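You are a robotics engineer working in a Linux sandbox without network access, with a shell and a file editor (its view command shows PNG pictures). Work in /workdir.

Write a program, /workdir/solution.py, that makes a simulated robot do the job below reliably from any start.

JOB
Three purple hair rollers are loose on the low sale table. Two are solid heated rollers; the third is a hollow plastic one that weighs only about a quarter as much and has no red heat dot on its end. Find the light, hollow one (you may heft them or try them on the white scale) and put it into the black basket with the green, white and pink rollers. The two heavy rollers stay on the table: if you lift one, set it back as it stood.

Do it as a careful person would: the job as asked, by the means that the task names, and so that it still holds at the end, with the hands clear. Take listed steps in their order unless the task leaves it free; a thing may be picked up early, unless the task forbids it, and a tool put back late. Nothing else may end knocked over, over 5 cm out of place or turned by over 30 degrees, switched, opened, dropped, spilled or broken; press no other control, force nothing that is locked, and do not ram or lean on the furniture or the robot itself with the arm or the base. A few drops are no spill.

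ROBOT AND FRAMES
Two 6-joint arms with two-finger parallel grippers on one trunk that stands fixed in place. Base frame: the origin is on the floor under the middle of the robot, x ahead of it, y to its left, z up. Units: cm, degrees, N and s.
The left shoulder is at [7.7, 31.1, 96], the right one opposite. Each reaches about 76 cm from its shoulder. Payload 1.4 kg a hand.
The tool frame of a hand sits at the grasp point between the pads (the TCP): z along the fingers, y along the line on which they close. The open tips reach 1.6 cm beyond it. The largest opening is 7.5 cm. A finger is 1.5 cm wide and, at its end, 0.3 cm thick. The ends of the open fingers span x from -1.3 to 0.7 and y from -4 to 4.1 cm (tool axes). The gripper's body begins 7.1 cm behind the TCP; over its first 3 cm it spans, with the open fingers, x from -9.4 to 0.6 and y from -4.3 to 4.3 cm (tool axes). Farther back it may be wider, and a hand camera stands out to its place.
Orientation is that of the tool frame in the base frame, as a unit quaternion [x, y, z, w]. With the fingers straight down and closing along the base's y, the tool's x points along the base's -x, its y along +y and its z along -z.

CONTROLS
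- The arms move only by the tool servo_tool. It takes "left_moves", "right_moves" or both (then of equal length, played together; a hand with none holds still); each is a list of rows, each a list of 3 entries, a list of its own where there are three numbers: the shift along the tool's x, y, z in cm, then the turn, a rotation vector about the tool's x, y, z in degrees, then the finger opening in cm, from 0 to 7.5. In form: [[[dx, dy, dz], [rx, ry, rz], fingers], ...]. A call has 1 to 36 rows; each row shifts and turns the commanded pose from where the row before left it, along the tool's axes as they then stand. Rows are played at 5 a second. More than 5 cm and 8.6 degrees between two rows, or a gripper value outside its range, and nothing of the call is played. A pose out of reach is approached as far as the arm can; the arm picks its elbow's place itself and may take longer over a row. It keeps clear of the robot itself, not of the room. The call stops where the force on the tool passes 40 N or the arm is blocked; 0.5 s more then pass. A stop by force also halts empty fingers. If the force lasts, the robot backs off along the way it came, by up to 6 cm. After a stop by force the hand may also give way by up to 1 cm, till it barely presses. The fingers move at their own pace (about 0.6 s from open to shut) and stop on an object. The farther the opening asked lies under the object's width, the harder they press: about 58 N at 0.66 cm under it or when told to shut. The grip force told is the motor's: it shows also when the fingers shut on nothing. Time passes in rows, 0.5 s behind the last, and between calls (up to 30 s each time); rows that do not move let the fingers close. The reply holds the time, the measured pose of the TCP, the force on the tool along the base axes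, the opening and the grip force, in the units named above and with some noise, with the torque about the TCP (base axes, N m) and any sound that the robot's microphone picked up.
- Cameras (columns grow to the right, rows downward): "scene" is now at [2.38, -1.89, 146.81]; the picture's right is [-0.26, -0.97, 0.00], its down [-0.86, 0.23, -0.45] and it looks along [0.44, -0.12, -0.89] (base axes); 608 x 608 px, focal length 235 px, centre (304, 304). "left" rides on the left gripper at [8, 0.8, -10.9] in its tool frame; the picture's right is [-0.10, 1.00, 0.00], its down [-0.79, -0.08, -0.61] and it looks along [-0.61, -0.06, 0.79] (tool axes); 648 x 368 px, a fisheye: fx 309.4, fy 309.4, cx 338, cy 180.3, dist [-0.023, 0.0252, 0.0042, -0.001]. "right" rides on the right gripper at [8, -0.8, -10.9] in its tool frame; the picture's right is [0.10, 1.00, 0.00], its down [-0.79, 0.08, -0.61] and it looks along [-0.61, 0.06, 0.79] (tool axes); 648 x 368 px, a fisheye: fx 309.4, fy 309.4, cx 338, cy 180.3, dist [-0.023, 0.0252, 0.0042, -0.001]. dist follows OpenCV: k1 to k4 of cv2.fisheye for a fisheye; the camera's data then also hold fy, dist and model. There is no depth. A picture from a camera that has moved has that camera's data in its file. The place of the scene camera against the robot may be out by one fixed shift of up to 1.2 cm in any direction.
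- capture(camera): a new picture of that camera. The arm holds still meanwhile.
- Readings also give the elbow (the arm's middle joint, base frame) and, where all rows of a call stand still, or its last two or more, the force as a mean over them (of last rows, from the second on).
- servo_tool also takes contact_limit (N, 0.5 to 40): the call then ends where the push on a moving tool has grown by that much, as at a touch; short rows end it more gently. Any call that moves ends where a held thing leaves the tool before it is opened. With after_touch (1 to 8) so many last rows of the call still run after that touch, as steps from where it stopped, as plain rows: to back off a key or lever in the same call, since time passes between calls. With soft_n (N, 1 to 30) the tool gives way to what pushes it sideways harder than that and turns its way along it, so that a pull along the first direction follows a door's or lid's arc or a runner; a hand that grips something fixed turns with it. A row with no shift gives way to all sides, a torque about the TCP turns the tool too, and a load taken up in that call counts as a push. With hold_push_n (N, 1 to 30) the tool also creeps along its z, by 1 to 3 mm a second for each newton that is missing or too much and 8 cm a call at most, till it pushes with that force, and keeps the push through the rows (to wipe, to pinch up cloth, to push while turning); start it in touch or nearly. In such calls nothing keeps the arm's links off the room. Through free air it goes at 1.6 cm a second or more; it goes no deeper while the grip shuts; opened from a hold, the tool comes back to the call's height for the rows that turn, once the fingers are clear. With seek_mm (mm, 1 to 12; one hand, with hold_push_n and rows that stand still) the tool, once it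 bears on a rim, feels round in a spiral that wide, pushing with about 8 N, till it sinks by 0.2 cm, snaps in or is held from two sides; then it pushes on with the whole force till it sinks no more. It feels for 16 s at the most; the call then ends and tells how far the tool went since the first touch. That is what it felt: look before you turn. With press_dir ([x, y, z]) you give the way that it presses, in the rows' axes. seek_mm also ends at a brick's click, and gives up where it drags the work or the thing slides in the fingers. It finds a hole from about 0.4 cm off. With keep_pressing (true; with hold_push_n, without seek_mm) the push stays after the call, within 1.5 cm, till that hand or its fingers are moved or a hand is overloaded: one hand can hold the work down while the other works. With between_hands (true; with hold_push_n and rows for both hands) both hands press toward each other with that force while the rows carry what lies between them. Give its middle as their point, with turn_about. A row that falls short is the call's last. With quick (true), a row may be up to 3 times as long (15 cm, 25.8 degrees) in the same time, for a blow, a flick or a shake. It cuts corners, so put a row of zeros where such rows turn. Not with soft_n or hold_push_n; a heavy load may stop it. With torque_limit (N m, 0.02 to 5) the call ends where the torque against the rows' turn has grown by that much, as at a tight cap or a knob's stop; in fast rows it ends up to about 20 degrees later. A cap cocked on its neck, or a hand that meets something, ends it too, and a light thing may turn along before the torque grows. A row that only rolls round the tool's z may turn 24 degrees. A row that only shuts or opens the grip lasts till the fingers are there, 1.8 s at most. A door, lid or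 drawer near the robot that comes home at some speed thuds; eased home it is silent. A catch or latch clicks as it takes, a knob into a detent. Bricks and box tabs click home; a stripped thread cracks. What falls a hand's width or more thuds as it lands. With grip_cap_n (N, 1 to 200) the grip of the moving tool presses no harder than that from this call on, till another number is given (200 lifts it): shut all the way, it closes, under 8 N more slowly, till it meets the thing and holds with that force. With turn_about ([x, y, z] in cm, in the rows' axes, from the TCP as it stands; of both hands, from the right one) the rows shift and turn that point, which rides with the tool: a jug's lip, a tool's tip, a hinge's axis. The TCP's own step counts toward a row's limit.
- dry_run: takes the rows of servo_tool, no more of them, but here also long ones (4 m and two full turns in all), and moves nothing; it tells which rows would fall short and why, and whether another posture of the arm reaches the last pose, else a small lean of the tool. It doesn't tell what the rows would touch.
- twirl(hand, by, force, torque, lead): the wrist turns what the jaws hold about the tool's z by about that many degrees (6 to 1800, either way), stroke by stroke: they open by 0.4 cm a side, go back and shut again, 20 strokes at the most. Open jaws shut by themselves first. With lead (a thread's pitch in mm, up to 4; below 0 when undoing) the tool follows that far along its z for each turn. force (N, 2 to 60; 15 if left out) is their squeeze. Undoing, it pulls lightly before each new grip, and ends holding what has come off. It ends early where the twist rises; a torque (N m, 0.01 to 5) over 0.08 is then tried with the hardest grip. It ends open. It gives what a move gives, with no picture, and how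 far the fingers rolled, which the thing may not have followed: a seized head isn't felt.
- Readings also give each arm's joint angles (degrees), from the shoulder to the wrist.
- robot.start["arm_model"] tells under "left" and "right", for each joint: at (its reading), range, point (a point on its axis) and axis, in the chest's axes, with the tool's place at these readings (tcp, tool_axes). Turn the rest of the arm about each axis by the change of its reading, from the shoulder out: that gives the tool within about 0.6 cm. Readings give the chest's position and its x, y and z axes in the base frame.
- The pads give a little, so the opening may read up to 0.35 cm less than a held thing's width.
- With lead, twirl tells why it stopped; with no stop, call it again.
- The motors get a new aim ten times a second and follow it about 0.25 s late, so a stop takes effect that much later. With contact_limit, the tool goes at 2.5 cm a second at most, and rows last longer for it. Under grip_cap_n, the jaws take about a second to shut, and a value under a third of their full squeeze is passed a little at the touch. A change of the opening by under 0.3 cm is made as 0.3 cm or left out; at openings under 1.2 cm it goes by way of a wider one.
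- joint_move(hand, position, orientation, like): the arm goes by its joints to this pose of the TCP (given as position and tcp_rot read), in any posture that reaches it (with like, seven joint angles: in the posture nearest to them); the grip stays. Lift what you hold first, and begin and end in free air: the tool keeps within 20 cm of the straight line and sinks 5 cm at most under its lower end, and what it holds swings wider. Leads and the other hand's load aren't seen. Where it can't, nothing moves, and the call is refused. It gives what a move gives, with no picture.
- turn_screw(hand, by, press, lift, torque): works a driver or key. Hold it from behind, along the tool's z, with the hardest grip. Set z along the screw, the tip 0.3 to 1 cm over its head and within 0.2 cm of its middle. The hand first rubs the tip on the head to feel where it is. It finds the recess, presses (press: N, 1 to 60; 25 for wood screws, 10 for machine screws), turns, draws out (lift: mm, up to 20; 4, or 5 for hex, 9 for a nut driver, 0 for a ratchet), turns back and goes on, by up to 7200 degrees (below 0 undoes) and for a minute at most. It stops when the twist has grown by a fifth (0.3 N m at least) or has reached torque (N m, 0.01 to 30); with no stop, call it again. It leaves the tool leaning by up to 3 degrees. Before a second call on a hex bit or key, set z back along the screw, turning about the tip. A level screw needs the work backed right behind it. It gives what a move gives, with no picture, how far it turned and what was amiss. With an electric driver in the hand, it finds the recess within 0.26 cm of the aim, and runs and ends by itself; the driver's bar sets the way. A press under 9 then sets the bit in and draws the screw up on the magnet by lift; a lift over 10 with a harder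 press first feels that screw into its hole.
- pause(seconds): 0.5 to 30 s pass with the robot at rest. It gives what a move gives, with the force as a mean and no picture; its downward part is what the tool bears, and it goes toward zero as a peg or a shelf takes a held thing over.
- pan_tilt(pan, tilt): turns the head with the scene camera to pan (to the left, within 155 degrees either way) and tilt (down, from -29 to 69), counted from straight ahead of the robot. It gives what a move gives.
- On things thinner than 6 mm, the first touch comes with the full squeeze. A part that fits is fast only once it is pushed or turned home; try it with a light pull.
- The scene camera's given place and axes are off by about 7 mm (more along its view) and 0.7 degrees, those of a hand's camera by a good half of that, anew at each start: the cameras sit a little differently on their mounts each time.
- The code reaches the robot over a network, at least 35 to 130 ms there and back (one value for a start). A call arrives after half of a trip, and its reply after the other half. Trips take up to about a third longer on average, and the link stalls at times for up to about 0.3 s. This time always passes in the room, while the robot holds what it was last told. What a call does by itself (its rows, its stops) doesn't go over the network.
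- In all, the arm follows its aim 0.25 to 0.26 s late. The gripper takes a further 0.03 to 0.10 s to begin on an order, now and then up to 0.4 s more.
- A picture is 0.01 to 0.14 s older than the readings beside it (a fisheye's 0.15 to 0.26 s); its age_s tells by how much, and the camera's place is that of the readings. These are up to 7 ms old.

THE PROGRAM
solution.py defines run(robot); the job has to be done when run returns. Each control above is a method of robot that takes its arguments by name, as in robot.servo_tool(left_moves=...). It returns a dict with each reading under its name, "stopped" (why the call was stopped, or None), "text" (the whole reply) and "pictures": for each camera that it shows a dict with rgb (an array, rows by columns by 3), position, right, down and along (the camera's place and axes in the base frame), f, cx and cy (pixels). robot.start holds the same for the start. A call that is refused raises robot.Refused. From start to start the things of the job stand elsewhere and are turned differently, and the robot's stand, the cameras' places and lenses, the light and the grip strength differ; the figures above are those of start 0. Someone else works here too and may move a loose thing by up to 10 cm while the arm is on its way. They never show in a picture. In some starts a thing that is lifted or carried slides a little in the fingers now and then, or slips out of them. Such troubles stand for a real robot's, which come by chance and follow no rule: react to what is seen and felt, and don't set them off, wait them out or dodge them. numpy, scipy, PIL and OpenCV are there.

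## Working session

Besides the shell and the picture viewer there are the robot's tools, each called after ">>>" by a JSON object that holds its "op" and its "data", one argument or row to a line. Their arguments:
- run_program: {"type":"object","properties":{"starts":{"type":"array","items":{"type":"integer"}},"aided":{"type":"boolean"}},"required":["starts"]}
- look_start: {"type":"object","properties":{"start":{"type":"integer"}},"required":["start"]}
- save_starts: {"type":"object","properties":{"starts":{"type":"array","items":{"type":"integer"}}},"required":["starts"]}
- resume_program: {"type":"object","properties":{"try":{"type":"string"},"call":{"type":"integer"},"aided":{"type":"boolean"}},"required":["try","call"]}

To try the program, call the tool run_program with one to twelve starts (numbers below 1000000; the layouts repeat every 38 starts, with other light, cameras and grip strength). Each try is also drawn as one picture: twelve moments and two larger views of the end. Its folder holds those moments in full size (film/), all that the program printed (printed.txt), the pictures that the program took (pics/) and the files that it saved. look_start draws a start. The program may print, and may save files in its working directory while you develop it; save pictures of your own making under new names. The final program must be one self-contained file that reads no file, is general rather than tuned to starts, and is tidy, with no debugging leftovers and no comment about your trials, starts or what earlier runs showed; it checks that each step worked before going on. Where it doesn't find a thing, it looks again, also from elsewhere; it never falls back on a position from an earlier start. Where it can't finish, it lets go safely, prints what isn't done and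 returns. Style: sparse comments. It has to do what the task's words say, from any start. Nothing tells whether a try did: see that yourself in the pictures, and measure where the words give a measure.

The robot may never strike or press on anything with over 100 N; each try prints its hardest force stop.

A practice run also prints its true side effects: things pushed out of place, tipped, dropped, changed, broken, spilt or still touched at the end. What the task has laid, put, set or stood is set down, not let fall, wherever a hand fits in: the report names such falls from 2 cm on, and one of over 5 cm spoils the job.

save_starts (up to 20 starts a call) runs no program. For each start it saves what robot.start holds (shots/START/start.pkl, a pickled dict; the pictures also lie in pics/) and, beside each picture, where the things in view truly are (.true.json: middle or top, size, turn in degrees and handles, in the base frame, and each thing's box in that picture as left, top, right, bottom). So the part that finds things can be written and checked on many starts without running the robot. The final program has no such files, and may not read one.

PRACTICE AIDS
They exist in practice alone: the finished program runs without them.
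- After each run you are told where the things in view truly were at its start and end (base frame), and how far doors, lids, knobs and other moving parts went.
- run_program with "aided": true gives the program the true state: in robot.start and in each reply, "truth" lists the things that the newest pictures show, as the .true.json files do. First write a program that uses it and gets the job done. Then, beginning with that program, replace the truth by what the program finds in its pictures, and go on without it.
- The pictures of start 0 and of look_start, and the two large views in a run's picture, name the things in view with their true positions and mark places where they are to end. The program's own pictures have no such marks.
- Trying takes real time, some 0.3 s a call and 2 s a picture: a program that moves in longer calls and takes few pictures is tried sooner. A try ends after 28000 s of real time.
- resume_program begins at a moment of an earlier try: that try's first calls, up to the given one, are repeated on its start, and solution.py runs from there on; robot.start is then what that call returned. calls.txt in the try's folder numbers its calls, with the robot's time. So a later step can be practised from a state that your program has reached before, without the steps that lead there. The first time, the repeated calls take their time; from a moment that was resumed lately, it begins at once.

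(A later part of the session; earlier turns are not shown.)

```bash
cd /workdir; cat > summ.py <<'E'
import pickle,json,glob
for i in range(38):
    s=pickle.load(open(f'shots/{i}/start.pkl','rb'))
    th={}
    for c in ['scene','left','right']:
        for t in json.load(open(f'shots/{i}/pics/000_{c}.true.json'))['things']:
            th[(t['name'],tuple(t['centre']))]=t
    print(i,'L',s['left_position'],'R',s['right_position'],s['head pan, tilt'],s['pictures']['scene']['position'],s['pictures']['scene']['f'],s['chest position'])
    for k,t in sorted(th.items()):
        if 'box' in t['name']: continue
        print('     ',t['name'],t['centre'],t['size'],t['yaw'],t['tilt'],t['foot_top_z'])
E
python3 summ.py
```

```text
0 L [26.04, 46.51, 98.94] R [29.91, -14.69, 99.14] [-15.1, 63.0] [  2.38  -1.89 146.81] 235.4 [-0.0, -0.0, 95.99]
      hair roller [57.1, -11.3, 73.5] [4.4, 4.2, 6.4] 167.0 0 [70.3, 76.7]
      hair roller [58.7, -4.5, 73.5] [4.4, 4.2, 6.4] 167.0 0 [70.3, 76.7]
      hair roller [65.5, 11.3, 73.2] [4.4, 4.2, 6.4] 3.0 0 [70.0, 76.4]
      heated roller [48.6, 8.4, 73.0] [3.8, 3.8, 6.0] 77.0 0 [70.0, 76.0]
      heated roller [75.3, 12.2, 73.0] [3.8, 3.8, 6.0] 53.0 0 [70.0, 76.0]
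      roller basket [65.6, -9.7, 75.0] [27.3, 20.3, 10.0] 167.0 0 [70.0, 80.0]
1 L [30.07, 14.53, 99.13] R [31.41, -11.79, 99.17] [-7.6, 52.9] [  3.97  -1.14 148.22] 311.4 [0.01, -0.01, 95.99]
      hair roller [64.2, -13.1, 73.5] [4.4, 4.2, 6.4] -103.0 0 [70.3, 76.7]
      hair roller [66.6, -2.8, 73.5] [4.4, 4.2, 6.4] -103.0 0 [70.3, 76.7]
      hair roller [70.9, 17.9, 73.2] [4.4, 4.2, 6.4] 110.0 0 [70.0, 76.4]
      heated roller [63.3, 20.6, 73.0] [3.8, 3.8, 6.0] 3.0 0 [70.0, 76.0]
      heated roller [80.5, 20.7, 73.0] [3.8, 3.8, 6.0] -125.0 0 [70.0, 76.0]
      roller basket [69.4, -6.2, 75.0] [27.3, 20.3, 10.0] -103.0 0 [70.0, 80.0]
2 L [31.18, 11.81, 99.16] R [30.17, -14.01, 99.15] [-5.2, 44.3] [  4.98  -0.88 149.59] 271.1 [-0.0, 0.01, 96.0]
      hair roller [64.0, -2.8, 73.5] [4.4, 4.2, 6.4] 93.0 0 [70.3, 76.7]
      hair roller [64.6, -13.4, 73.5] [4.4, 4.2, 6.4] 93.0 0 [70.3, 76.7]
      hair roller [65.0, -18.7, 73.5] [4.4, 4.2, 6.4] 93.0 0 [70.3, 76.7]
      hair roller [69.3, 8.1, 73.2] [4.4, 4.2, 6.4] 105.0 0 [70.0, 76.4]
      heated roller [64.0, 15.9, 73.0] [3.8, 3.8, 6.0] -159.0 0 [70.0, 76.0]
      heated roller [81.5, 13.9, 73.0] [3.8, 3.8, 6.0] -172.0 0 [70.0, 76.0]
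      roller basket [68.0, -10.5, 75.0] [27.3, 20.3, 10.0] 93.0 0 [70.0, 80.0]
3 L [28.55, 43.06, 102.33] R [31.71, -23.34, 99.11] [-5.9, 48.0] [  4.58  -0.95 148.98] 300.6 [-0.01, -0.0, 96.01]
      hair roller [54.9, -17.9, 73.5] [4.4, 4.2, 6.4] -178.0 0 [70.3, 76.7]
      hair roller [55.1, -24.9, 73.5] [4.4, 4.2, 6.4] -178.0 0 [70.3, 76.7]
      hair roller [65.5, -17.6, 73.5] [4.4, 4.2, 6.4] -178.0 0 [70.3, 76.7]
      hair roller [65.7, -24.6, 73.5] [4.4, 4.2, 6.4] -178.0 0 [70.3, 76.7]
      hair roller [68.4, 1.4, 73.2] [4.4, 4.2, 6.4] 122.0 0 [70.0, 76.4]
      heated roller [50.3, 8.3, 73.0] [3.8, 3.8, 6.0] -41.0 0 [70.0, 76.0]
      heated roller [82.5, 2.6, 73.0] [3.8, 3.8, 6.0] -99.0 0 [70.0, 76.0]
      roller basket [62.9, -21.2, 75.0] [27.3, 20.3, 10.0] -178.0 0 [70.0, 80.0]
4 L [28.49, 43.01, 99.01] R [32.14, -22.9, 99.15] [-18.9, 53.5] [  3.5   -2.77 148.13] 265.6 [-0.01, -0.01, 96.0]
      hair roller [61.1, -22.0, 73.5] [4.4, 4.2, 6.4] -12.0 0 [70.3, 76.7]
      hair roller [62.6, -15.2, 73.5] [4.4, 4.2, 6.4] -12.0 0 [70.3, 76.7]
      hair roller [66.3, -23.1, 73.5] [4.4, 4.2, 6.4] -12.0 0 [70.3, 76.7]
      hair roller [67.8, -16.3, 73.5] [4.4, 4.2, 6.4] -12.0 0 [70.3, 76.7]
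      hair roller [68.6, -1.3, 73.2] [4.4, 4.2, 6.4] -66.0 0 [70.0, 76.4]
      heated roller [49.7, -6.4, 73.0] [3.8, 3.8, 6.0] -73.0 0 [70.0, 76.0]
      heated roller [86.5, 4.2, 73.0] [3.8, 3.8, 6.0] -117.0 0 [70.0, 76.0]
      roller basket [69.7, -20.3, 75.0] [27.3, 20.3, 10.0] -12.0 0 [70.0, 80.0]
5 L [29.17, 16.12, 102.4] R [30.13, -14.29, 102.44] [-8.2, 50.5] [  4.24  -1.27 148.59] 258.2 [-0.01, -0.01, 96.0]
      hair roller [50.7, -9.4, 73.5] [4.4, 4.2, 6.4] -170.0 0 [70.3, 76.7]
      hair roller [52.0, -16.2, 73.5] [4.4, 4.2, 6.4] -170.0 0 [70.3, 76.7]
      hair roller [59.8, 11.3, 73.2] [4.4, 4.2, 6.4] 0.0 0 [70.0, 76.4]
      hair roller [61.2, -7.5, 73.5] [4.4, 4.2, 6.4] -170.0 0 [70.3, 76.7]
      hair roller [62.4, -14.4, 73.5] [4.4, 4.2, 6.4] -170.0 0 [70.3, 76.7]
      heated roller [52.9, 8.4, 73.0] [3.8, 3.8, 6.0] -1.0 0 [70.0, 76.0]
      heated roller [72.0, 12.5, 73.0] [3.8, 3.8, 6.0] -178.0 0 [70.0, 76.0]
      roller basket [59.1, -11.4, 75.0] [27.3, 20.3, 10.0] -170.0 0 [70.0, 80.0]
6 L [30.65, 13.01, 99.17] R [29.36, -15.83, 99.14] [-20.3, 53.9] [  3.39  -2.95 148.08] 230.4 [-0.01, 0.01, 96.01]
      hair roller [58.2, -16.9, 73.5] [4.4, 4.2, 6.4] 54.0 0 [70.3, 76.7]
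      hair roller [61.4, -12.7, 73.5] [4.4, 4.2, 6.4] 54.0 0 [70.3, 76.7]
      hair roller [63.9, -21.1, 73.5] [4.4, 4.2, 6.4] 54.0 0 [70.3, 76.7]
      hair roller [74.1, 11.9, 73.2] [4.4, 4.2, 6.4] -56.0 0 [70.0, 76.4]
      heated roller [62.7, 10.0, 73.0] [3.8, 3.8, 6.0] -50.0 0 [70.0, 76.0]
      heated roller [88.6, 6.9, 73.0] [3.8, 3.8, 6.0] -179.0 0 [70.0, 76.0]
      roller basket [65.8, -12.6, 75.0] [27.3, 20.3, 10.0] 54.0 0 [70.0, 80.0]
7 L [31.45, 10.99, 99.22] R [30.12, -14.27, 99.15] [-2.5, 59.1] [  3.2   -0.35 147.34] 292.5 [0.02, -0.0, 96.0]
      hair roller [44.5, -13.1, 73.5] [4.4, 4.2, 6.4] -178.0 0 [70.3, 76.7]
      hair roller [44.7, -20.1, 73.5] [4.4, 4.2, 6.4] -178.0 0 [70.3, 76.7]
      hair roller [55.1, -12.8, 73.5] [4.4, 4.2, 6.4] -178.0 0 [70.3, 76.7]
      hair roller [55.3, -19.8, 73.5] [4.4, 4.2, 6.4] -178.0 0 [70.3, 76.7]
      hair roller [60.4, -12.6, 73.5] [4.4, 4.2, 6.4] -178.0 0 [70.3, 76.7]
      hair roller [60.6, -19.6, 73.5] [4.4, 4.2, 6.4] -178.0 0 [70.3, 76.7]
      hair roller [70.8, 2.9, 73.2] [4.4, 4.2, 6.4] -22.0 0 [70.0, 76.4]
      heated roller [55.6, 11.3, 73.0] [3.8, 3.8, 6.0] -179.0 0 [70.0, 76.0]
      heated roller [84.5, 4.9, 73.0] [3.8, 3.8, 6.0] 146.0 0 [70.0, 76.0]
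      roller basket [52.5, -16.3, 75.0] [27.3, 20.3, 10.0] -178.0 0 [70.0, 80.0]
8 L [27.76, 43.66, 98.69] R [29.57, -15.19, 99.12] [-17.4, 61.1] [  2.57  -2.26 147.06] 231.0 [-0.0, -0.01, 95.98]
      hair roller [62.7, -24.6, 73.5] [4.4, 4.2, 6.4] 74.0 0 [70.3, 76.7]
      hair roller [64.2, -19.5, 73.5] [4.4, 4.2, 6.4] 74.0 0 [70.3, 76.7]
      hair roller [67.7, 2.1, 73.2] [4.4, 4.2, 6.4] 116.0 0 [70.0, 76.4]
      heated roller [56.5, 3.8, 73.0] [3.8, 3.8, 6.0] 84.0 0 [70.0, 76.0]
      heated roller [79.4, 1.8, 73.0] [3.8, 3.8, 6.0] -48.0 0 [70.0, 76.0]
      roller basket [68.3, -17.9, 75.0] [27.3, 20.3, 10.0] 74.0 0 [70.0, 80.0]
9 L [28.51, 17.24, 99.12] R [30.68, -12.8, 99.12] [-1.2, 55.6] [  3.69  -0.17 147.82] 277.2 [0.01, 0.0, 96.01]
      hair roller [50.9, -9.6, 73.5] [4.4, 4.2, 6.4] -3.0 0 [70.3, 76.7]
      hair roller [51.2, -2.6, 73.5] [4.4, 4.2, 6.4] -3.0 0 [70.3, 76.7]
      hair roller [56.2, -9.9, 73.5] [4.4, 4.2, 6.4] -3.0 0 [70.3, 76.7]
      hair roller [56.5, -2.9, 73.5] [4.4, 4.2, 6.4] -3.0 0 [70.3, 76.7]
      hair roller [66.8, -10.4, 73.5] [4.4, 4.2, 6.4] -3.0 0 [70.3, 76.7]
      hair roller [73.9, 16.0, 73.2] [4.4, 4.2, 6.4] 179.0 0 [70.0, 76.4]
      heated roller [72.9, 10.1, 73.0] [3.8, 3.8, 6.0] -81.0 0 [70.0, 76.0]
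      heated roller [80.3, 12.8, 73.0] [3.8, 3.8, 6.0] -71.0 0 [70.0, 76.0]
      roller basket [59.1, -6.5, 75.0] [27.3, 20.3, 10.0] -3.0 0 [70.0, 80.0]
10 L [27.1, 44.92, 99.0] R [30.17, -14.89, 99.53] [-16.8, 43.3] [  4.71  -2.82 149.76] 282.0 [0.01, -0.01, 95.99]
      hair roller [58.6, -20.6, 73.5] [4.4, 4.2, 6.4] -107.0 0 [70.3, 76.7]
      hair roller [61.8, -10.5, 73.5] [4.4, 4.2, 6.4] -107.0 0 [70.3, 76.7]
      hair roller [63.3, -5.4, 73.5] [4.4, 4.2, 6.4] -107.0 0 [70.3, 76.7]
      hair roller [65.2, 6.4, 73.2] [4.4, 4.2, 6.4] 111.0 0 [70.0, 76.4]
      hair roller [65.3, -22.6, 73.5] [4.4, 4.2, 6.4] -107.0 0 [70.3, 76.7]
      heated roller [58.1, 6.2, 73.0] [3.8, 3.8, 6.0] 121.0 0 [70.0, 76.0]
      heated roller [81.1, 10.4, 73.0] [3.8, 3.8, 6.0] -141.0 0 [70.0, 76.0]
      roller basket [64.3, -14.1, 75.0] [27.3, 20.3, 10.0] -107.0 0 [70.0, 80.0]
11 L [30.98, 12.72, 99.19] R [28.61, -17.04, 99.11] [-14.0, 52.1] [  3.88  -2.11 148.34] 303.6 [0.03, -0.01, 95.99]
      hair roller [54.0, -17.2, 73.5] [4.4, 4.2, 6.4] -19.0 0 [70.3, 76.7]
      hair roller [56.3, -10.6, 73.5] [4.4, 4.2, 6.4] -19.0 0 [70.3, 76.7]
      hair roller [59.0, -18.9, 73.5] [4.4, 4.2, 6.4] -19.0 0 [70.3, 76.7]
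      hair roller [61.3, -12.3, 73.5] [4.4, 4.2, 6.4] -19.0 0 [70.3, 76.7]
      hair roller [64.8, 5.5, 73.2] [4.4, 4.2, 6.4] -36.0 0 [70.0, 76.4]
      heated roller [56.5, 3.3, 73.0] [3.8, 3.8, 6.0] 82.0 0 [70.0, 76.0]
      heated roller [77.5, 4.1, 73.0] [3.8, 3.8, 6.0] 165.0 0 [70.0, 76.0]
      roller basket [62.7, -16.5, 75.0] [27.3, 20.3, 10.0] -19.0 0 [70.0, 80.0]
12 L [29.68, 15.14, 99.15] R [26.38, -7.03, 99.14] [-10.3, 51.8] [  4.03  -1.57 148.38] 244.2 [0.01, -0.01, 95.98]
      hair roller [50.2, 4.7, 73.5] [4.4, 4.2, 6.4] -88.0 0 [70.3, 76.7]
      hair roller [50.3, -0.6, 73.5] [4.4, 4.2, 6.4] -88.0 0 [70.3, 76.7]
      hair roller [50.6, -11.2, 73.5] [4.4, 4.2, 6.4] -88.0 0 [70.3, 76.7]
      hair roller [57.2, 4.9, 73.5] [4.4, 4.2, 6.4] -88.0 0 [70.3, 76.7]
      hair roller [57.3, -0.4, 73.5] [4.4, 4.2, 6.4] -88.0 0 [70.3, 76.7]
      hair roller [57.6, -11.0, 73.5] [4.4, 4.2, 6.4] -88.0 0 [70.3, 76.7]
      hair roller [65.5, 18.3, 73.2] [4.4, 4.2, 6.4] 101.0 0 [70.0, 76.4]
      heated roller [55.8, 19.0, 73.0] [3.8, 3.8, 6.0] -146.0 0 [70.0, 76.0]
      heated roller [74.4, 18.5, 73.0] [3.8, 3.8, 6.0] -57.0 0 [70.0, 76.0]
      roller basket [53.9, -3.2, 75.0] [27.3, 20.3, 10.0] -88.0 0 [70.0, 80.0]
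13 L [26.4, 7.17, 99.16] R [28.66, -17.05, 99.12] [3.3, 51.6] [  4.18   0.51 148.42] 271.9 [0.01, 0.02, 96.01]
      hair roller [45.4, -13.2, 73.5] [4.4, 4.2, 6.4] -170.0 0 [70.3, 76.7]
      hair roller [46.6, -20.1, 73.5] [4.4, 4.2, 6.4] -170.0 0 [70.3, 76.7]
      hair roller [55.9, -11.4, 73.5] [4.4, 4.2, 6.4] -170.0 0 [70.3, 76.7]
      hair roller [57.1, -18.3, 73.5] [4.4, 4.2, 6.4] -170.0 0 [70.3, 76.7]
      hair roller [58.5, 1.6, 73.2] [4.4, 4.2, 6.4] 68.0 0 [70.0, 76.4]
      hair roller [61.1, -10.5, 73.5] [4.4, 4.2, 6.4] -170.0 0 [70.3, 76.7]
      hair roller [62.3, -17.4, 73.5] [4.4, 4.2, 6.4] -170.0 0 [70.3, 76.7]
      heated roller [55.2, 10.8, 73.0] [3.8, 3.8, 6.0] -176.0 0 [70.0, 76.0]
      heated roller [64.9, 7.7, 73.0] [3.8, 3.8, 6.0] 20.0 0 [70.0, 76.0]
      roller basket [53.8, -15.3, 75.0] [27.3, 20.3, 10.0] -170.0 0 [70.0, 80.0]
14 L [31.1, 11.76, 99.14] R [29.99, -14.6, 99.21] [2.9, 61.8] [  2.8    0.38 146.98] 285.3 [-0.0, -0.0, 96.01]
      hair roller [57.5, -16.0, 73.5] [4.4, 4.2, 6.4] 179.0 0 [70.3, 76.7]
      hair roller [57.6, -9.0, 73.5] [4.4, 4.2, 6.4] 179.0 0 [70.3, 76.7]
      hair roller [68.3, 3.1, 73.2] [4.4, 4.2, 6.4] -61.0 0 [70.0, 76.4]
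      heated roller [53.8, 7.9, 73.0] [3.8, 3.8, 6.0] -125.0 0 [70.0, 76.0]
      heated roller [80.9, 5.4, 73.0] [3.8, 3.8, 6.0] -106.0 0 [70.0, 76.0]
      roller basket [65.4, -12.6, 75.0] [27.3, 20.3, 10.0] 179.0 0 [70.0, 80.0]
15 L [26.69, 6.36, 99.17] R [30.16, -25.39, 99.14] [-16.6, 43.7] [  4.69  -2.76 149.69] 235.8 [0.01, 0.0, 96.02]
      hair roller [51.7, -25.5, 73.5] [4.4, 4.2, 6.4] -1.0 0 [70.3, 76.7]
      hair roller [51.8, -18.6, 73.5] [4.4, 4.2, 6.4] -1.0 0 [70.3, 76.7]
      hair roller [57.0, -25.6, 73.5] [4.4, 4.2, 6.4] -1.0 0 [70.3, 76.7]
      hair roller [57.1, -18.6, 73.5] [4.4, 4.2, 6.4] -1.0 0 [70.3, 76.7]
      hair roller [58.9, -4.6, 73.2] [4.4, 4.2, 6.4] -81.0 0 [70.0, 76.4]
      heated roller [52.7, 8.0, 73.0] [3.8, 3.8, 6.0] 165.0 0 [70.0, 76.0]
      heated roller [74.1, -1.4, 73.0] [3.8, 3.8, 6.0] -48.0 0 [70.0, 76.0]
      roller basket [59.7, -22.2, 75.0] [27.3, 20.3, 10.0] -1.0 0 [70.0, 80.0]
16 L [29.88, 14.6, 99.19] R [26.28, -7.29, 102.0] [5.4, 48.5] [  4.54   0.86 148.91] 268.5 [0.02, -0.01, 95.98]
      hair roller [57.9, -8.3, 73.5] [4.4, 4.2, 6.4] 166.0 0 [70.3, 76.7]
      hair roller [59.7, -1.6, 73.5] [4.4, 4.2, 6.4] 166.0 0 [70.3, 76.7]
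      hair roller [62.3, 13.3, 73.2] [4.4, 4.2, 6.4] 116.0 0 [70.0, 76.4]
      heated roller [52.1, 15.9, 73.0] [3.8, 3.8, 6.0] -96.0 0 [70.0, 76.0]
      heated roller [77.1, 13.6, 73.0] [3.8, 3.8, 6.0] 75.0 0 [70.0, 76.0]
      roller basket [66.4, -6.9, 75.0] [27.3, 20.3, 10.0] 166.0 0 [70.0, 80.0]
17 L [28.35, 42.87, 98.77] R [28.41, -17.51, 99.1] [-22.1, 48.7] [  3.88  -3.44 148.87] 255.7 [-0.02, 0.01, 96.0]
      hair roller [56.7, -20.6, 73.5] [4.4, 4.2, 6.4] -6.0 0 [70.3, 76.7]
      hair roller [57.4, -13.6, 73.5] [4.4, 4.2, 6.4] -6.0 0 [70.3, 76.7]
      hair roller [61.9, -21.2, 73.5] [4.4, 4.2, 6.4] -6.0 0 [70.3, 76.7]
      hair roller [62.7, -14.2, 73.5] [4.4, 4.2, 6.4] -6.0 0 [70.3, 76.7]
      hair roller [68.9, -3.0, 73.2] [4.4, 4.2, 6.4] -41.0 0 [70.0, 76.4]
      heated roller [54.4, 3.7, 73.0] [3.8, 3.8, 6.0] -117.0 0 [70.0, 76.0]
      heated roller [79.6, -2.9, 73.0] [3.8, 3.8, 6.0] 118.0 0 [70.0, 76.0]
      roller basket [65.0, -18.0, 75.0] [27.3, 20.3, 10.0] -6.0 0 [70.0, 80.0]
18 L [28.54, 17.62, 99.13] R [26.23, -7.64, 99.12] [-11.0, 44.8] [  4.79  -1.83 149.5 ] 242.7 [0.0, 0.0, 96.01]
      hair roller [57.3, 1.4, 73.5] [4.4, 4.2, 6.4] -57.0 0 [70.3, 76.7]
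      hair roller [60.2, -3.1, 73.5] [4.4, 4.2, 6.4] -57.0 0 [70.3, 76.7]
      hair roller [63.2, 5.1, 73.5] [4.4, 4.2, 6.4] -57.0 0 [70.3, 76.7]
      hair roller [69.8, 20.7, 73.2] [4.4, 4.2, 6.4] 138.0 0 [70.0, 76.4]
      heated roller [59.1, 16.9, 73.0] [3.8, 3.8, 6.0] 17.0 0 [70.0, 76.0]
      heated roller [76.9, 17.7, 73.0] [3.8, 3.8, 6.0] 20.0 0 [70.0, 76.0]
      roller basket [64.6, -3.5, 75.0] [27.3, 20.3, 10.0] -57.0 0 [70.0, 80.0]
19 L [24.47, 48.3, 98.98] R [30.48, -12.92, 99.15] [9.1, 56.6] [  3.46   1.29 147.69] 239.0 [-0.01, -0.0, 95.99]
      hair roller [52.6, 0.4, 73.5] [4.4, 4.2, 6.4] 96.0 0 [70.3, 76.7]
      hair roller [53.7, -10.1, 73.5] [4.4, 4.2, 6.4] 96.0 0 [70.3, 76.7]
      hair roller [54.3, -15.4, 73.5] [4.4, 4.2, 6.4] 96.0 0 [70.3, 76.7]
      hair roller [59.6, 1.2, 73.5] [4.4, 4.2, 6.4] 96.0 0 [70.3, 76.7]
      hair roller [60.7, -9.4, 73.5] [4.4, 4.2, 6.4] 96.0 0 [70.3, 76.7]
      hair roller [61.3, -14.6, 73.5] [4.4, 4.2, 6.4] 96.0 0 [70.3, 76.7]
      hair roller [61.7, 19.6, 73.2] [4.4, 4.2, 6.4] 145.0 0 [70.0, 76.4]
      heated roller [44.7, 13.4, 73.0] [3.8, 3.8, 6.0] -135.0 0 [70.0, 76.0]
      heated roller [54.5, 22.8, 73.0] [3.8, 3.8, 6.0] 173.0 0 [70.0, 76.0]
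      roller basket [56.9, -7.1, 75.0] [27.3, 20.3, 10.0] 96.0 0 [70.0, 80.0]
20 L [29.29, 15.75, 99.17] R [24.63, -11.36, 103.0] [6.6, 63.9] [  2.45   0.81 146.71] 230.9 [0.01, -0.0, 96.0]
      hair roller [51.2, -11.5, 73.5] [4.4, 4.2, 6.4] -3.0 0 [70.3, 76.7]
      hair roller [51.6, -4.5, 73.5] [4.4, 4.2, 6.4] -3.0 0 [70.3, 76.7]
      hair roller [56.5, -11.8, 73.5] [4.4, 4.2, 6.4] -3.0 0 [70.3, 76.7]
      hair roller [56.9, -4.8, 73.5] [4.4, 4.2, 6.4] -3.0 0 [70.3, 76.7]
      hair roller [57.5, 7.9, 73.2] [4.4, 4.2, 6.4] -63.0 0 [70.0, 76.4]
      heated roller [49.8, 12.7, 73.0] [3.8, 3.8, 6.0] -141.0 0 [70.0, 76.0]
      heated roller [79.8, 17.6, 73.0] [3.8, 3.8, 6.0] -31.0 0 [70.0, 76.0]
      roller basket [59.4, -8.5, 75.0] [27.3, 20.3, 10.0] -3.0 0 [70.0, 80.0]
21 L [29.47, 15.46, 99.11] R [25.95, -8.37, 99.23] [8.3, 52.1] [  4.04   1.26 148.34] 230.3 [-0.01, 0.0, 96.01]
      hair roller [55.5, -11.3, 73.5] [4.4, 4.2, 6.4] 10.0 0 [70.3, 76.7]
      hair roller [56.7, -18.2, 73.5] [4.4, 4.2, 6.4] 10.0 0 [70.3, 76.7]
      hair roller [60.7, -10.4, 73.5] [4.4, 4.2, 6.4] 10.0 0 [70.3, 76.7]
      hair roller [61.9, -17.3, 73.5] [4.4, 4.2, 6.4] 10.0 0 [70.3, 76.7]
      hair roller [66.2, 12.1, 73.2] [4.4, 4.2, 6.4] 155.0 0 [70.0, 76.4]
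      heated roller [58.6, 13.5, 73.0] [3.8, 3.8, 6.0] 157.0 0 [70.0, 76.0]
      heated roller [80.1, 6.8, 73.0] [3.8, 3.8, 6.0] -153.0 0 [70.0, 76.0]
      roller basket [64.0, -13.4, 75.0] [27.3, 20.3, 10.0] 10.0 0 [70.0, 80.0]
22 L [26.03, 46.81, 99.05] R [29.98, -14.48, 99.13] [-8.0, 52.9] [  3.95  -1.21 148.21] 245.0 [0.01, -0.0, 96.01]
      hair roller [48.3, -4.7, 73.5] [4.4, 4.2, 6.4] -69.0 0 [70.3, 76.7]
      hair roller [50.3, -9.6, 73.5] [4.4, 4.2, 6.4] -69.0 0 [70.3, 76.7]
      hair roller [54.2, -19.4, 73.5] [4.4, 4.2, 6.4] -69.0 0 [70.3, 76.7]
      hair roller [54.9, -2.1, 73.5] [4.4, 4.2, 6.4] -69.0 0 [70.3, 76.7]
      hair roller [56.8, -7.0, 73.5] [4.4, 4.2, 6.4] -69.0 0 [70.3, 76.7]
      hair roller [57.9, 13.2, 73.2] [4.4, 4.2, 6.4] -72.0 0 [70.0, 76.4]
      hair roller [60.7, -16.9, 73.5] [4.4, 4.2, 6.4] -69.0 0 [70.3, 76.7]
      heated roller [45.7, 12.6, 73.0] [3.8, 3.8, 6.0] -169.0 0 [70.0, 76.0]
      heated roller [64.0, 17.3, 73.0] [3.8, 3.8, 6.0] 170.0 0 [70.0, 76.0]
      roller basket [54.5, -10.8, 75.0] [27.3, 20.3, 10.0] -69.0 0 [70.0, 80.0]
23 L [30.56, 13.44, 99.2] R [30.59, -13.33, 99.16] [0.4, 56.4] [3.5800e+00 6.0000e-02 1.4771e+02] 272.8 [-0.02, 0.0, 96.02]
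      hair roller [62.0, -20.9, 73.5] [4.4, 4.2, 6.4] -6.0 0 [70.3, 76.7]
      hair roller [62.7, -13.9, 73.5] [4.4, 4.2, 6.4] -6.0 0 [70.3, 76.7]
      hair roller [75.1, 6.3, 73.2] [4.4, 4.2, 6.4] 41.0 0 [70.0, 76.4]
      heated roller [63.1, -3.2, 73.0] [3.8, 3.8, 6.0] 42.0 0 [70.0, 76.0]
      heated roller [89.4, 4.8, 73.0] [3.8, 3.8, 6.0] 104.0 0 [70.0, 76.0]
      roller basket [70.3, -18.2, 75.0] [27.3, 20.3, 10.0] -6.0 0 [70.0, 80.0]
24 L [30.12, 14.42, 99.14] R [31.43, -11.26, 99.1] [-11.9, 60.6] [  2.83  -1.56 147.14] 270.5 [0.0, -0.01, 95.99]
      hair roller [49.6, -5.3, 73.5] [4.4, 4.2, 6.4] -87.0 0 [70.3, 76.7]
      hair roller [49.9, -10.6, 73.5] [4.4, 4.2, 6.4] -87.0 0 [70.3, 76.7]
      hair roller [50.5, -21.1, 73.5] [4.4, 4.2, 6.4] -87.0 0 [70.3, 76.7]
      hair roller [56.6, -4.9, 73.5] [4.4, 4.2, 6.4] -87.0 0 [70.3, 76.7]
      hair roller [56.9, -10.2, 73.5] [4.4, 4.2, 6.4] -87.0 0 [70.3, 76.7]
      hair roller [57.5, -20.8, 73.5] [4.4, 4.2, 6.4] -87.0 0 [70.3, 76.7]
      hair roller [72.2, 15.2, 73.2] [4.4, 4.2, 6.4] 2.0 0 [70.0, 76.4]
      heated roller [56.8, 10.3, 73.0] [3.8, 3.8, 6.0] -62.0 0 [70.0, 76.0]
      heated roller [71.5, 8.4, 73.0] [3.8, 3.8, 6.0] -137.0 0 [70.0, 76.0]
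      roller basket [53.5, -13.1, 75.0] [27.3, 20.3, 10.0] -87.0 0 [70.0, 80.0]
25 L [30.84, 12.65, 99.2] R [29.51, -15.46, 99.1] [-5.0, 52.9] [  4.01  -0.75 148.22] 302.2 [0.02, 0.02, 96.01]
      hair roller [44.0, -21.3, 73.5] [4.4, 4.2, 6.4] 177.0 0 [70.3, 76.7]
      hair roller [44.4, -14.3, 73.5] [4.4, 4.2, 6.4] 177.0 0 [70.3, 76.7]
      hair roller [54.6, -21.8, 73.5] [4.4, 4.2, 6.4] 177.0 0 [70.3, 76.7]
      hair roller [54.9, -14.8, 73.5] [4.4, 4.2, 6.4] 177.0 0 [70.3, 76.7]
      hair roller [59.9, -22.1, 73.5] [4.4, 4.2, 6.4] 177.0 0 [70.3, 76.7]
      hair roller [60.2, -15.1, 73.5] [4.4, 4.2, 6.4] 177.0 0 [70.3, 76.7]
      hair roller [62.1, 9.0, 73.2] [4.4, 4.2, 6.4] -168.0 0 [70.0, 76.4]
      heated roller [51.7, 4.3, 73.0] [3.8, 3.8, 6.0] 28.0 0 [70.0, 76.0]
      heated roller [71.1, 7.7, 73.0] [3.8, 3.8, 6.0] 148.0 0 [70.0, 76.0]
      roller basket [52.1, -18.2, 75.0] [27.3, 20.3, 10.0] 177.0 0 [70.0, 80.0]
26 L [30.92, 12.98, 99.11] R [28.52, -17.37, 99.14] [-19.2, 45.9] [  4.33  -3.11 149.33] 245.9 [-0.02, -0.01, 96.0]
      hair roller [58.7, -23.0, 73.5] [4.4, 4.2, 6.4] 74.0 0 [70.3, 76.7]
      hair roller [60.1, -17.9, 73.5] [4.4, 4.2, 6.4] 74.0 0 [70.3, 76.7]
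      hair roller [62.9, -7.7, 73.5] [4.4, 4.2, 6.4] 74.0 0 [70.3, 76.7]
      hair roller [63.8, 3.2, 73.2] [4.4, 4.2, 6.4] -107.0 0 [70.0, 76.4]
      heated roller [70.5, 6.6, 73.0] [3.8, 3.8, 6.0] -73.0 0 [70.0, 76.0]
      heated roller [77.9, 9.0, 73.0] [3.8, 3.8, 6.0] 160.0 0 [70.0, 76.0]
      roller basket [64.2, -16.2, 75.0] [27.3, 20.3, 10.0] 74.0 0 [70.0, 80.0]
27 L [27.0, 45.15, 102.56] R [25.16, -10.34, 101.64] [-17.8, 49.0] [  4.08  -2.78 148.82] 288.5 [-0.0, 0.01, 96.0]
      hair roller [52.0, -16.5, 73.5] [4.4, 4.2, 6.4] -3.0 0 [70.3, 76.7]
      hair roller [52.3, -9.5, 73.5] [4.4, 4.2, 6.4] -3.0 0 [70.3, 76.7]
      hair roller [57.3, -16.8, 73.5] [4.4, 4.2, 6.4] -3.0 0 [70.3, 76.7]
      hair roller [57.6, -9.8, 73.5] [4.4, 4.2, 6.4] -3.0 0 [70.3, 76.7]
      hair roller [69.4, 6.7, 73.2] [4.4, 4.2, 6.4] -83.0 0 [70.0, 76.4]
      heated roller [58.7, 2.3, 73.0] [3.8, 3.8, 6.0] -96.0 0 [70.0, 76.0]
      heated roller [76.1, 5.1, 73.0] [3.8, 3.8, 6.0] 145.0 0 [70.0, 76.0]
      roller basket [60.1, -13.4, 75.0] [27.3, 20.3, 10.0] -3.0 0 [70.0, 80.0]
28 L [27.16, -1.28, 99.35] R [25.27, -29.99, 99.05] [-44.2, 48.3] [  2.    -6.42 148.95] 285.3 [0.02, 0.0, 96.0]
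      hair roller [34.4, -63.6, 73.5] [4.4, 4.2, 6.4] 83.0 0 [70.3, 76.7]
      hair roller [35.1, -58.3, 73.5] [4.4, 4.2, 6.4] 83.0 0 [70.3, 76.7]
      hair roller [36.4, -47.8, 73.5] [4.4, 4.2, 6.4] 83.0 0 [70.3, 76.7]
      hair roller [42.0, -59.2, 73.5] [4.4, 4.2, 6.4] 83.0 0 [70.3, 76.7]
      hair roller [43.4, -48.7, 73.5] [4.4, 4.2, 6.4] 83.0 0 [70.3, 76.7]
      hair roller [66.7, -47.7, 73.2] [4.4, 4.2, 6.4] 78.0 0 [70.0, 76.4]
      heated roller [44.5, -30.9, 73.0] [3.8, 3.8, 6.0] 108.0 0 [70.0, 76.0]
      heated roller [74.2, -57.6, 73.0] [3.8, 3.8, 6.0] 19.0 0 [70.0, 76.0]
      roller basket [38.9, -56.1, 75.0] [27.3, 20.3, 10.0] 83.0 0 [70.0, 80.0]
29 L [29.28, 16.08, 99.12] R [30.83, -13.86, 99.49] [1.2, 57.7] [  3.4    0.16 147.53] 265.3 [-0.0, 0.01, 96.0]
      hair roller [42.9, -17.0, 73.5] [4.4, 4.2, 6.4] -105.0 0 [70.3, 76.7]
      hair roller [45.6, -6.8, 73.5] [4.4, 4.2, 6.4] -105.0 0 [70.3, 76.7]
      hair roller [46.9, -1.7, 73.5] [4.4, 4.2, 6.4] -105.0 0 [70.3, 76.7]
      hair roller [49.6, -18.8, 73.5] [4.4, 4.2, 6.4] -105.0 0 [70.3, 76.7]
      hair roller [52.3, -8.6, 73.5] [4.4, 4.2, 6.4] -105.0 0 [70.3, 76.7]
      hair roller [53.7, -3.4, 73.5] [4.4, 4.2, 6.4] -105.0 0 [70.3, 76.7]
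      hair roller [67.5, 13.4, 73.2] [4.4, 4.2, 6.4] 78.0 0 [70.0, 76.4]
      heated roller [38.2, 14.8, 73.0] [3.8, 3.8, 6.0] 113.0 0 [70.0, 76.0]
      heated roller [73.4, 14.9, 73.0] [3.8, 3.8, 6.0] -4.0 0 [70.0, 76.0]
      roller basket [48.3, -10.3, 75.0] [27.3, 20.3, 10.0] -105.0 0 [70.0, 80.0]
30 L [30.84, 12.49, 99.18] R [30.89, -12.28, 99.19] [-17.9, 50.7] [  3.88  -2.75 148.56] 283.9 [-0.01, 0.01, 96.02]
      hair roller [46.2, -18.6, 73.5] [4.4, 4.2, 6.4] 162.0 0 [70.3, 76.7]
      hair roller [48.4, -11.9, 73.5] [4.4, 4.2, 6.4] 162.0 0 [70.3, 76.7]
      hair roller [56.3, -21.9, 73.5] [4.4, 4.2, 6.4] 162.0 0 [70.3, 76.7]
      hair roller [58.5, -15.2, 73.5] [4.4, 4.2, 6.4] 162.0 0 [70.3, 76.7]
      hair roller [61.4, -23.5, 73.5] [4.4, 4.2, 6.4] 162.0 0 [70.3, 76.7]
      hair roller [61.7, 9.4, 73.2] [4.4, 4.2, 6.4] 74.0 0 [70.0, 76.4]
      hair roller [63.5, -16.8, 73.5] [4.4, 4.2, 6.4] 162.0 0 [70.3, 76.7]
      heated roller [50.5, 8.2, 73.0] [3.8, 3.8, 6.0] -69.0 0 [70.0, 76.0]
      heated roller [71.9, 3.6, 73.0] [3.8, 3.8, 6.0] -28.0 0 [70.0, 76.0]
      roller basket [54.8, -17.7, 75.0] [27.3, 20.3, 10.0] 162.0 0 [70.0, 80.0]
31 L [25.94, 46.3, 98.9] R [25.33, -9.44, 102.0] [-18.5, 52.6] [  3.63  -2.76 148.27] 258.1 [0.0, 0.02, 96.01]
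      hair roller [52.6, -14.0, 73.5] [4.4, 4.2, 6.4] -3.0 0 [70.3, 76.7]
      hair roller [52.9, -7.0, 73.5] [4.4, 4.2, 6.4] -3.0 0 [70.3, 76.7]
      hair roller [57.9, -14.3, 73.5] [4.4, 4.2, 6.4] -3.0 0 [70.3, 76.7]
      hair roller [58.2, -7.3, 73.5] [4.4, 4.2, 6.4] -3.0 0 [70.3, 76.7]
      hair roller [73.0, 12.1, 73.2] [4.4, 4.2, 6.4] 94.0 0 [70.0, 76.4]
      heated roller [65.7, 11.8, 73.0] [3.8, 3.8, 6.0] -102.0 0 [70.0, 76.0]
      heated roller [86.2, 10.0, 73.0] [3.8, 3.8, 6.0] 146.0 0 [70.0, 76.0]
      roller basket [60.7, -10.9, 75.0] [27.3, 20.3, 10.0] -3.0 0 [70.0, 80.0]
32 L [26.67, 45.52, 101.76] R [30.75, -14.03, 99.51] [-6.7, 61.1] [  2.86  -0.87 147.05] 227.0 [0.0, -0.01, 96.01]
      hair roller [50.1, -10.0, 73.5] [4.4, 4.2, 6.4] -178.0 0 [70.3, 76.7]
      hair roller [50.4, -17.0, 73.5] [4.4, 4.2, 6.4] -178.0 0 [70.3, 76.7]
      hair roller [60.7, -9.6, 73.5] [4.4, 4.2, 6.4] -178.0 0 [70.3, 76.7]
      hair roller [61.0, -16.6, 73.5] [4.4, 4.2, 6.4] -178.0 0 [70.3, 76.7]
      hair roller [65.5, 9.4, 73.2] [4.4, 4.2, 6.4] -11.0 0 [70.0, 76.4]
      hair roller [66.0, -9.4, 73.5] [4.4, 4.2, 6.4] -178.0 0 [70.3, 76.7]
      hair roller [66.3, -16.4, 73.5] [4.4, 4.2, 6.4] -178.0 0 [70.3, 76.7]
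      heated roller [48.5, 12.1, 73.0] [3.8, 3.8, 6.0] -140.0 0 [70.0, 76.0]
      heated roller [86.0, 6.5, 73.0] [3.8, 3.8, 6.0] -87.0 0 [70.0, 76.0]
      roller basket [58.1, -13.2, 75.0] [27.3, 20.3, 10.0] -178.0 0 [70.0, 80.0]
33 L [30.49, 13.71, 99.16] R [29.24, -15.65, 99.08] [-15.8, 54.4] [  3.53  -2.29 148.01] 315.6 [-0.01, 0.0, 95.98]
      hair roller [55.7, -24.8, 73.5] [4.4, 4.2, 6.4] -98.0 0 [70.3, 76.7]
      hair roller [55.9, 9.4, 73.2] [4.4, 4.2, 6.4] 80.0 0 [70.0, 76.4]
      hair roller [57.1, -14.3, 73.5] [4.4, 4.2, 6.4] -98.0 0 [70.3, 76.7]
      hair roller [57.9, -9.1, 73.5] [4.4, 4.2, 6.4] -98.0 0 [70.3, 76.7]
      hair roller [62.6, -25.8, 73.5] [4.4, 4.2, 6.4] -98.0 0 [70.3, 76.7]
      hair roller [64.1, -15.3, 73.5] [4.4, 4.2, 6.4] -98.0 0 [70.3, 76.7]
      hair roller [64.8, -10.0, 73.5] [4.4, 4.2, 6.4] -98.0 0 [70.3, 76.7]
      heated roller [49.6, 1.7, 73.0] [3.8, 3.8, 6.0] 36.0 0 [70.0, 76.0]
      heated roller [76.9, 10.9, 73.0] [3.8, 3.8, 6.0] 172.0 0 [70.0, 76.0]
      roller basket [60.2, -17.5, 75.0] [27.3, 20.3, 10.0] -98.0 0 [70.0, 80.0]
34 L [25.46, 47.35, 99.0] R [31.13, -11.14, 99.11] [-8.1, 58.5] [  3.21  -1.11 147.41] 283.4 [-0.02, -0.01, 96.01]
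      hair roller [46.7, -12.3, 73.5] [4.4, 4.2, 6.4] 35.0 0 [70.3, 76.7]
      hair roller [50.6, -18.0, 73.5] [4.4, 4.2, 6.4] 35.0 0 [70.3, 76.7]
      hair roller [51.0, -9.3, 73.5] [4.4, 4.2, 6.4] 35.0 0 [70.3, 76.7]
      hair roller [55.0, -15.0, 73.5] [4.4, 4.2, 6.4] 35.0 0 [70.3, 76.7]
      hair roller [59.7, -3.2, 73.5] [4.4, 4.2, 6.4] 35.0 0 [70.3, 76.7]
      hair roller [62.4, 16.5, 73.2] [4.4, 4.2, 6.4] 50.0 0 [70.0, 76.4]
      hair roller [63.7, -9.0, 73.5] [4.4, 4.2, 6.4] 35.0 0 [70.3, 76.7]
      heated roller [51.2, 15.5, 73.0] [3.8, 3.8, 6.0] 50.0 0 [70.0, 76.0]
      heated roller [69.9, 15.1, 73.0] [3.8, 3.8, 6.0] -111.0 0 [70.0, 76.0]
      roller basket [55.2, -10.6, 75.0] [27.3, 20.3, 10.0] 35.0 0 [70.0, 80.0]
35 L [26.67, 45.47, 98.99] R [30.36, -13.11, 99.1] [-8.8, 54.3] [  3.75  -1.29 148.01] 311.4 [0.01, -0.0, 96.0]
      hair roller [53.2, -13.1, 73.5] [4.4, 4.2, 6.4] 177.0 0 [70.3, 76.7]
      hair roller [53.6, -6.1, 73.5] [4.4, 4.2, 6.4] 177.0 0 [70.3, 76.7]
      hair roller [63.8, -13.7, 73.5] [4.4, 4.2, 6.4] 177.0 0 [70.3, 76.7]
      hair roller [64.2, -6.7, 73.5] [4.4, 4.2, 6.4] 177.0 0 [70.3, 76.7]
      hair roller [71.5, 5.7, 73.2] [4.4, 4.2, 6.4] -60.0 0 [70.0, 76.4]
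      heated roller [65.9, 14.5, 73.0] [3.8, 3.8, 6.0] 119.0 0 [70.0, 76.0]
      heated roller [80.7, 0.3, 73.0] [3.8, 3.8, 6.0] 62.0 0 [70.0, 76.0]
      roller basket [61.3, -10.1, 75.0] [27.3, 20.3, 10.0] 177.0 0 [70.0, 80.0]
36 L [27.1, 44.9, 99.07] R [28.81, -16.82, 99.14] [-19.4, 52.9] [  3.55  -2.87 148.22] 278.3 [0.0, 0.01, 96.01]
      hair roller [60.1, -21.7, 73.5] [4.4, 4.2, 6.4] -98.0 0 [70.3, 76.7]
      hair roller [61.6, -11.2, 73.5] [4.4, 4.2, 6.4] -98.0 0 [70.3, 76.7]
      hair roller [62.3, -5.9, 73.5] [4.4, 4.2, 6.4] -98.0 0 [70.3, 76.7]
      hair roller [70.4, 6.1, 73.2] [4.4, 4.2, 6.4] 157.0 0 [70.0, 76.4]
      heated roller [55.7, 7.1, 73.0] [3.8, 3.8, 6.0] 8.0 0 [70.0, 76.0]
      heated roller [84.9, 11.3, 73.0] [3.8, 3.8, 6.0] 166.0 0 [70.0, 76.0]
      roller basket [64.7, -14.4, 75.0] [27.3, 20.3, 10.0] -98.0 0 [70.0, 80.0]
37 L [30.62, 30.03, 99.11] R [15.8, -53.73, 99.05] [-36.6, 43.2] [  3.22  -5.81 149.78] 250.2 [-0.0, 0.01, 96.0]
      hair roller [30.6, -70.3, 73.5] [4.4, 4.2, 6.4] -136.0 0 [70.3, 76.7]
      hair roller [35.4, -75.4, 73.5] [4.4, 4.2, 6.4] -136.0 0 [70.3, 76.7]
      hair roller [38.2, -63.0, 73.5] [4.4, 4.2, 6.4] -136.0 0 [70.3, 76.7]
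      hair roller [42.0, -59.3, 73.5] [4.4, 4.2, 6.4] -136.0 0 [70.3, 76.7]
      hair roller [55.0, -54.0, 73.2] [4.4, 4.2, 6.4] -18.0 0 [70.0, 76.4]
      heated roller [38.9, -40.2, 73.0] [3.8, 3.8, 6.0] -18.0 0 [70.0, 76.0]
      heated roller [70.1, -66.4, 73.0] [3.8, 3.8, 6.0] -113.0 0 [70.0, 76.0]
      roller basket [38.7, -67.4, 75.0] [27.3, 20.3, 10.0] -136.0 0 [70.0, 80.0]
```

```bash
cd /workdir; cat > mont.py <<'E'
import pickle,json,glob,sys
import numpy as np, cv2
def proj(p,P):
    d=np.asarray(P,float)-p['position']
    x,y,z=d@p['right'],d@p['down'],d@p['along']
    return np.array([p['cx']+p['f']*x/z,p['cy']+p['f']*y/z])
tiles=[]
for i in range(38):
    s=pickle.load(open(f'shots/{i}/start.pkl','rb'))
    p=s['pictures']['scene']
    th=json.load(open(f'shots/{i}/pics/000_scene.true.json'))['things']
    c=np.mean([t['centre'] for t in th if t['name'] in('heated roller','roller basket')],0)
    u=proj(p,c).astype(int)
    im=cv2.copyMakeBorder(p['rgb'],100,100,100,100,0)
    t=im[u[1]+100-80:u[1]+100+80,u[0]+100-80:u[0]+100+100]
    t=cv2.resize(t,None,fx=2.5,fy=2.5,interpolation=cv2.INTER_CUBIC)
    cv2.putText(t,str(i),(5,25),0,0.9,(255,255,0),2)
    tiles.append(t)
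while len(tiles)%12: tiles.append(tiles[0]*0)
for k in range(0,len(tiles),12):
    m=np.vstack([np.hstack(tiles[k+r*4:k+r*4+4]) for r in range(3)])
    cv2.imwrite(f'pics/m{k//12}.png',m[...,::-1])
E
python3 mont.py
```

```text
(no output)
```

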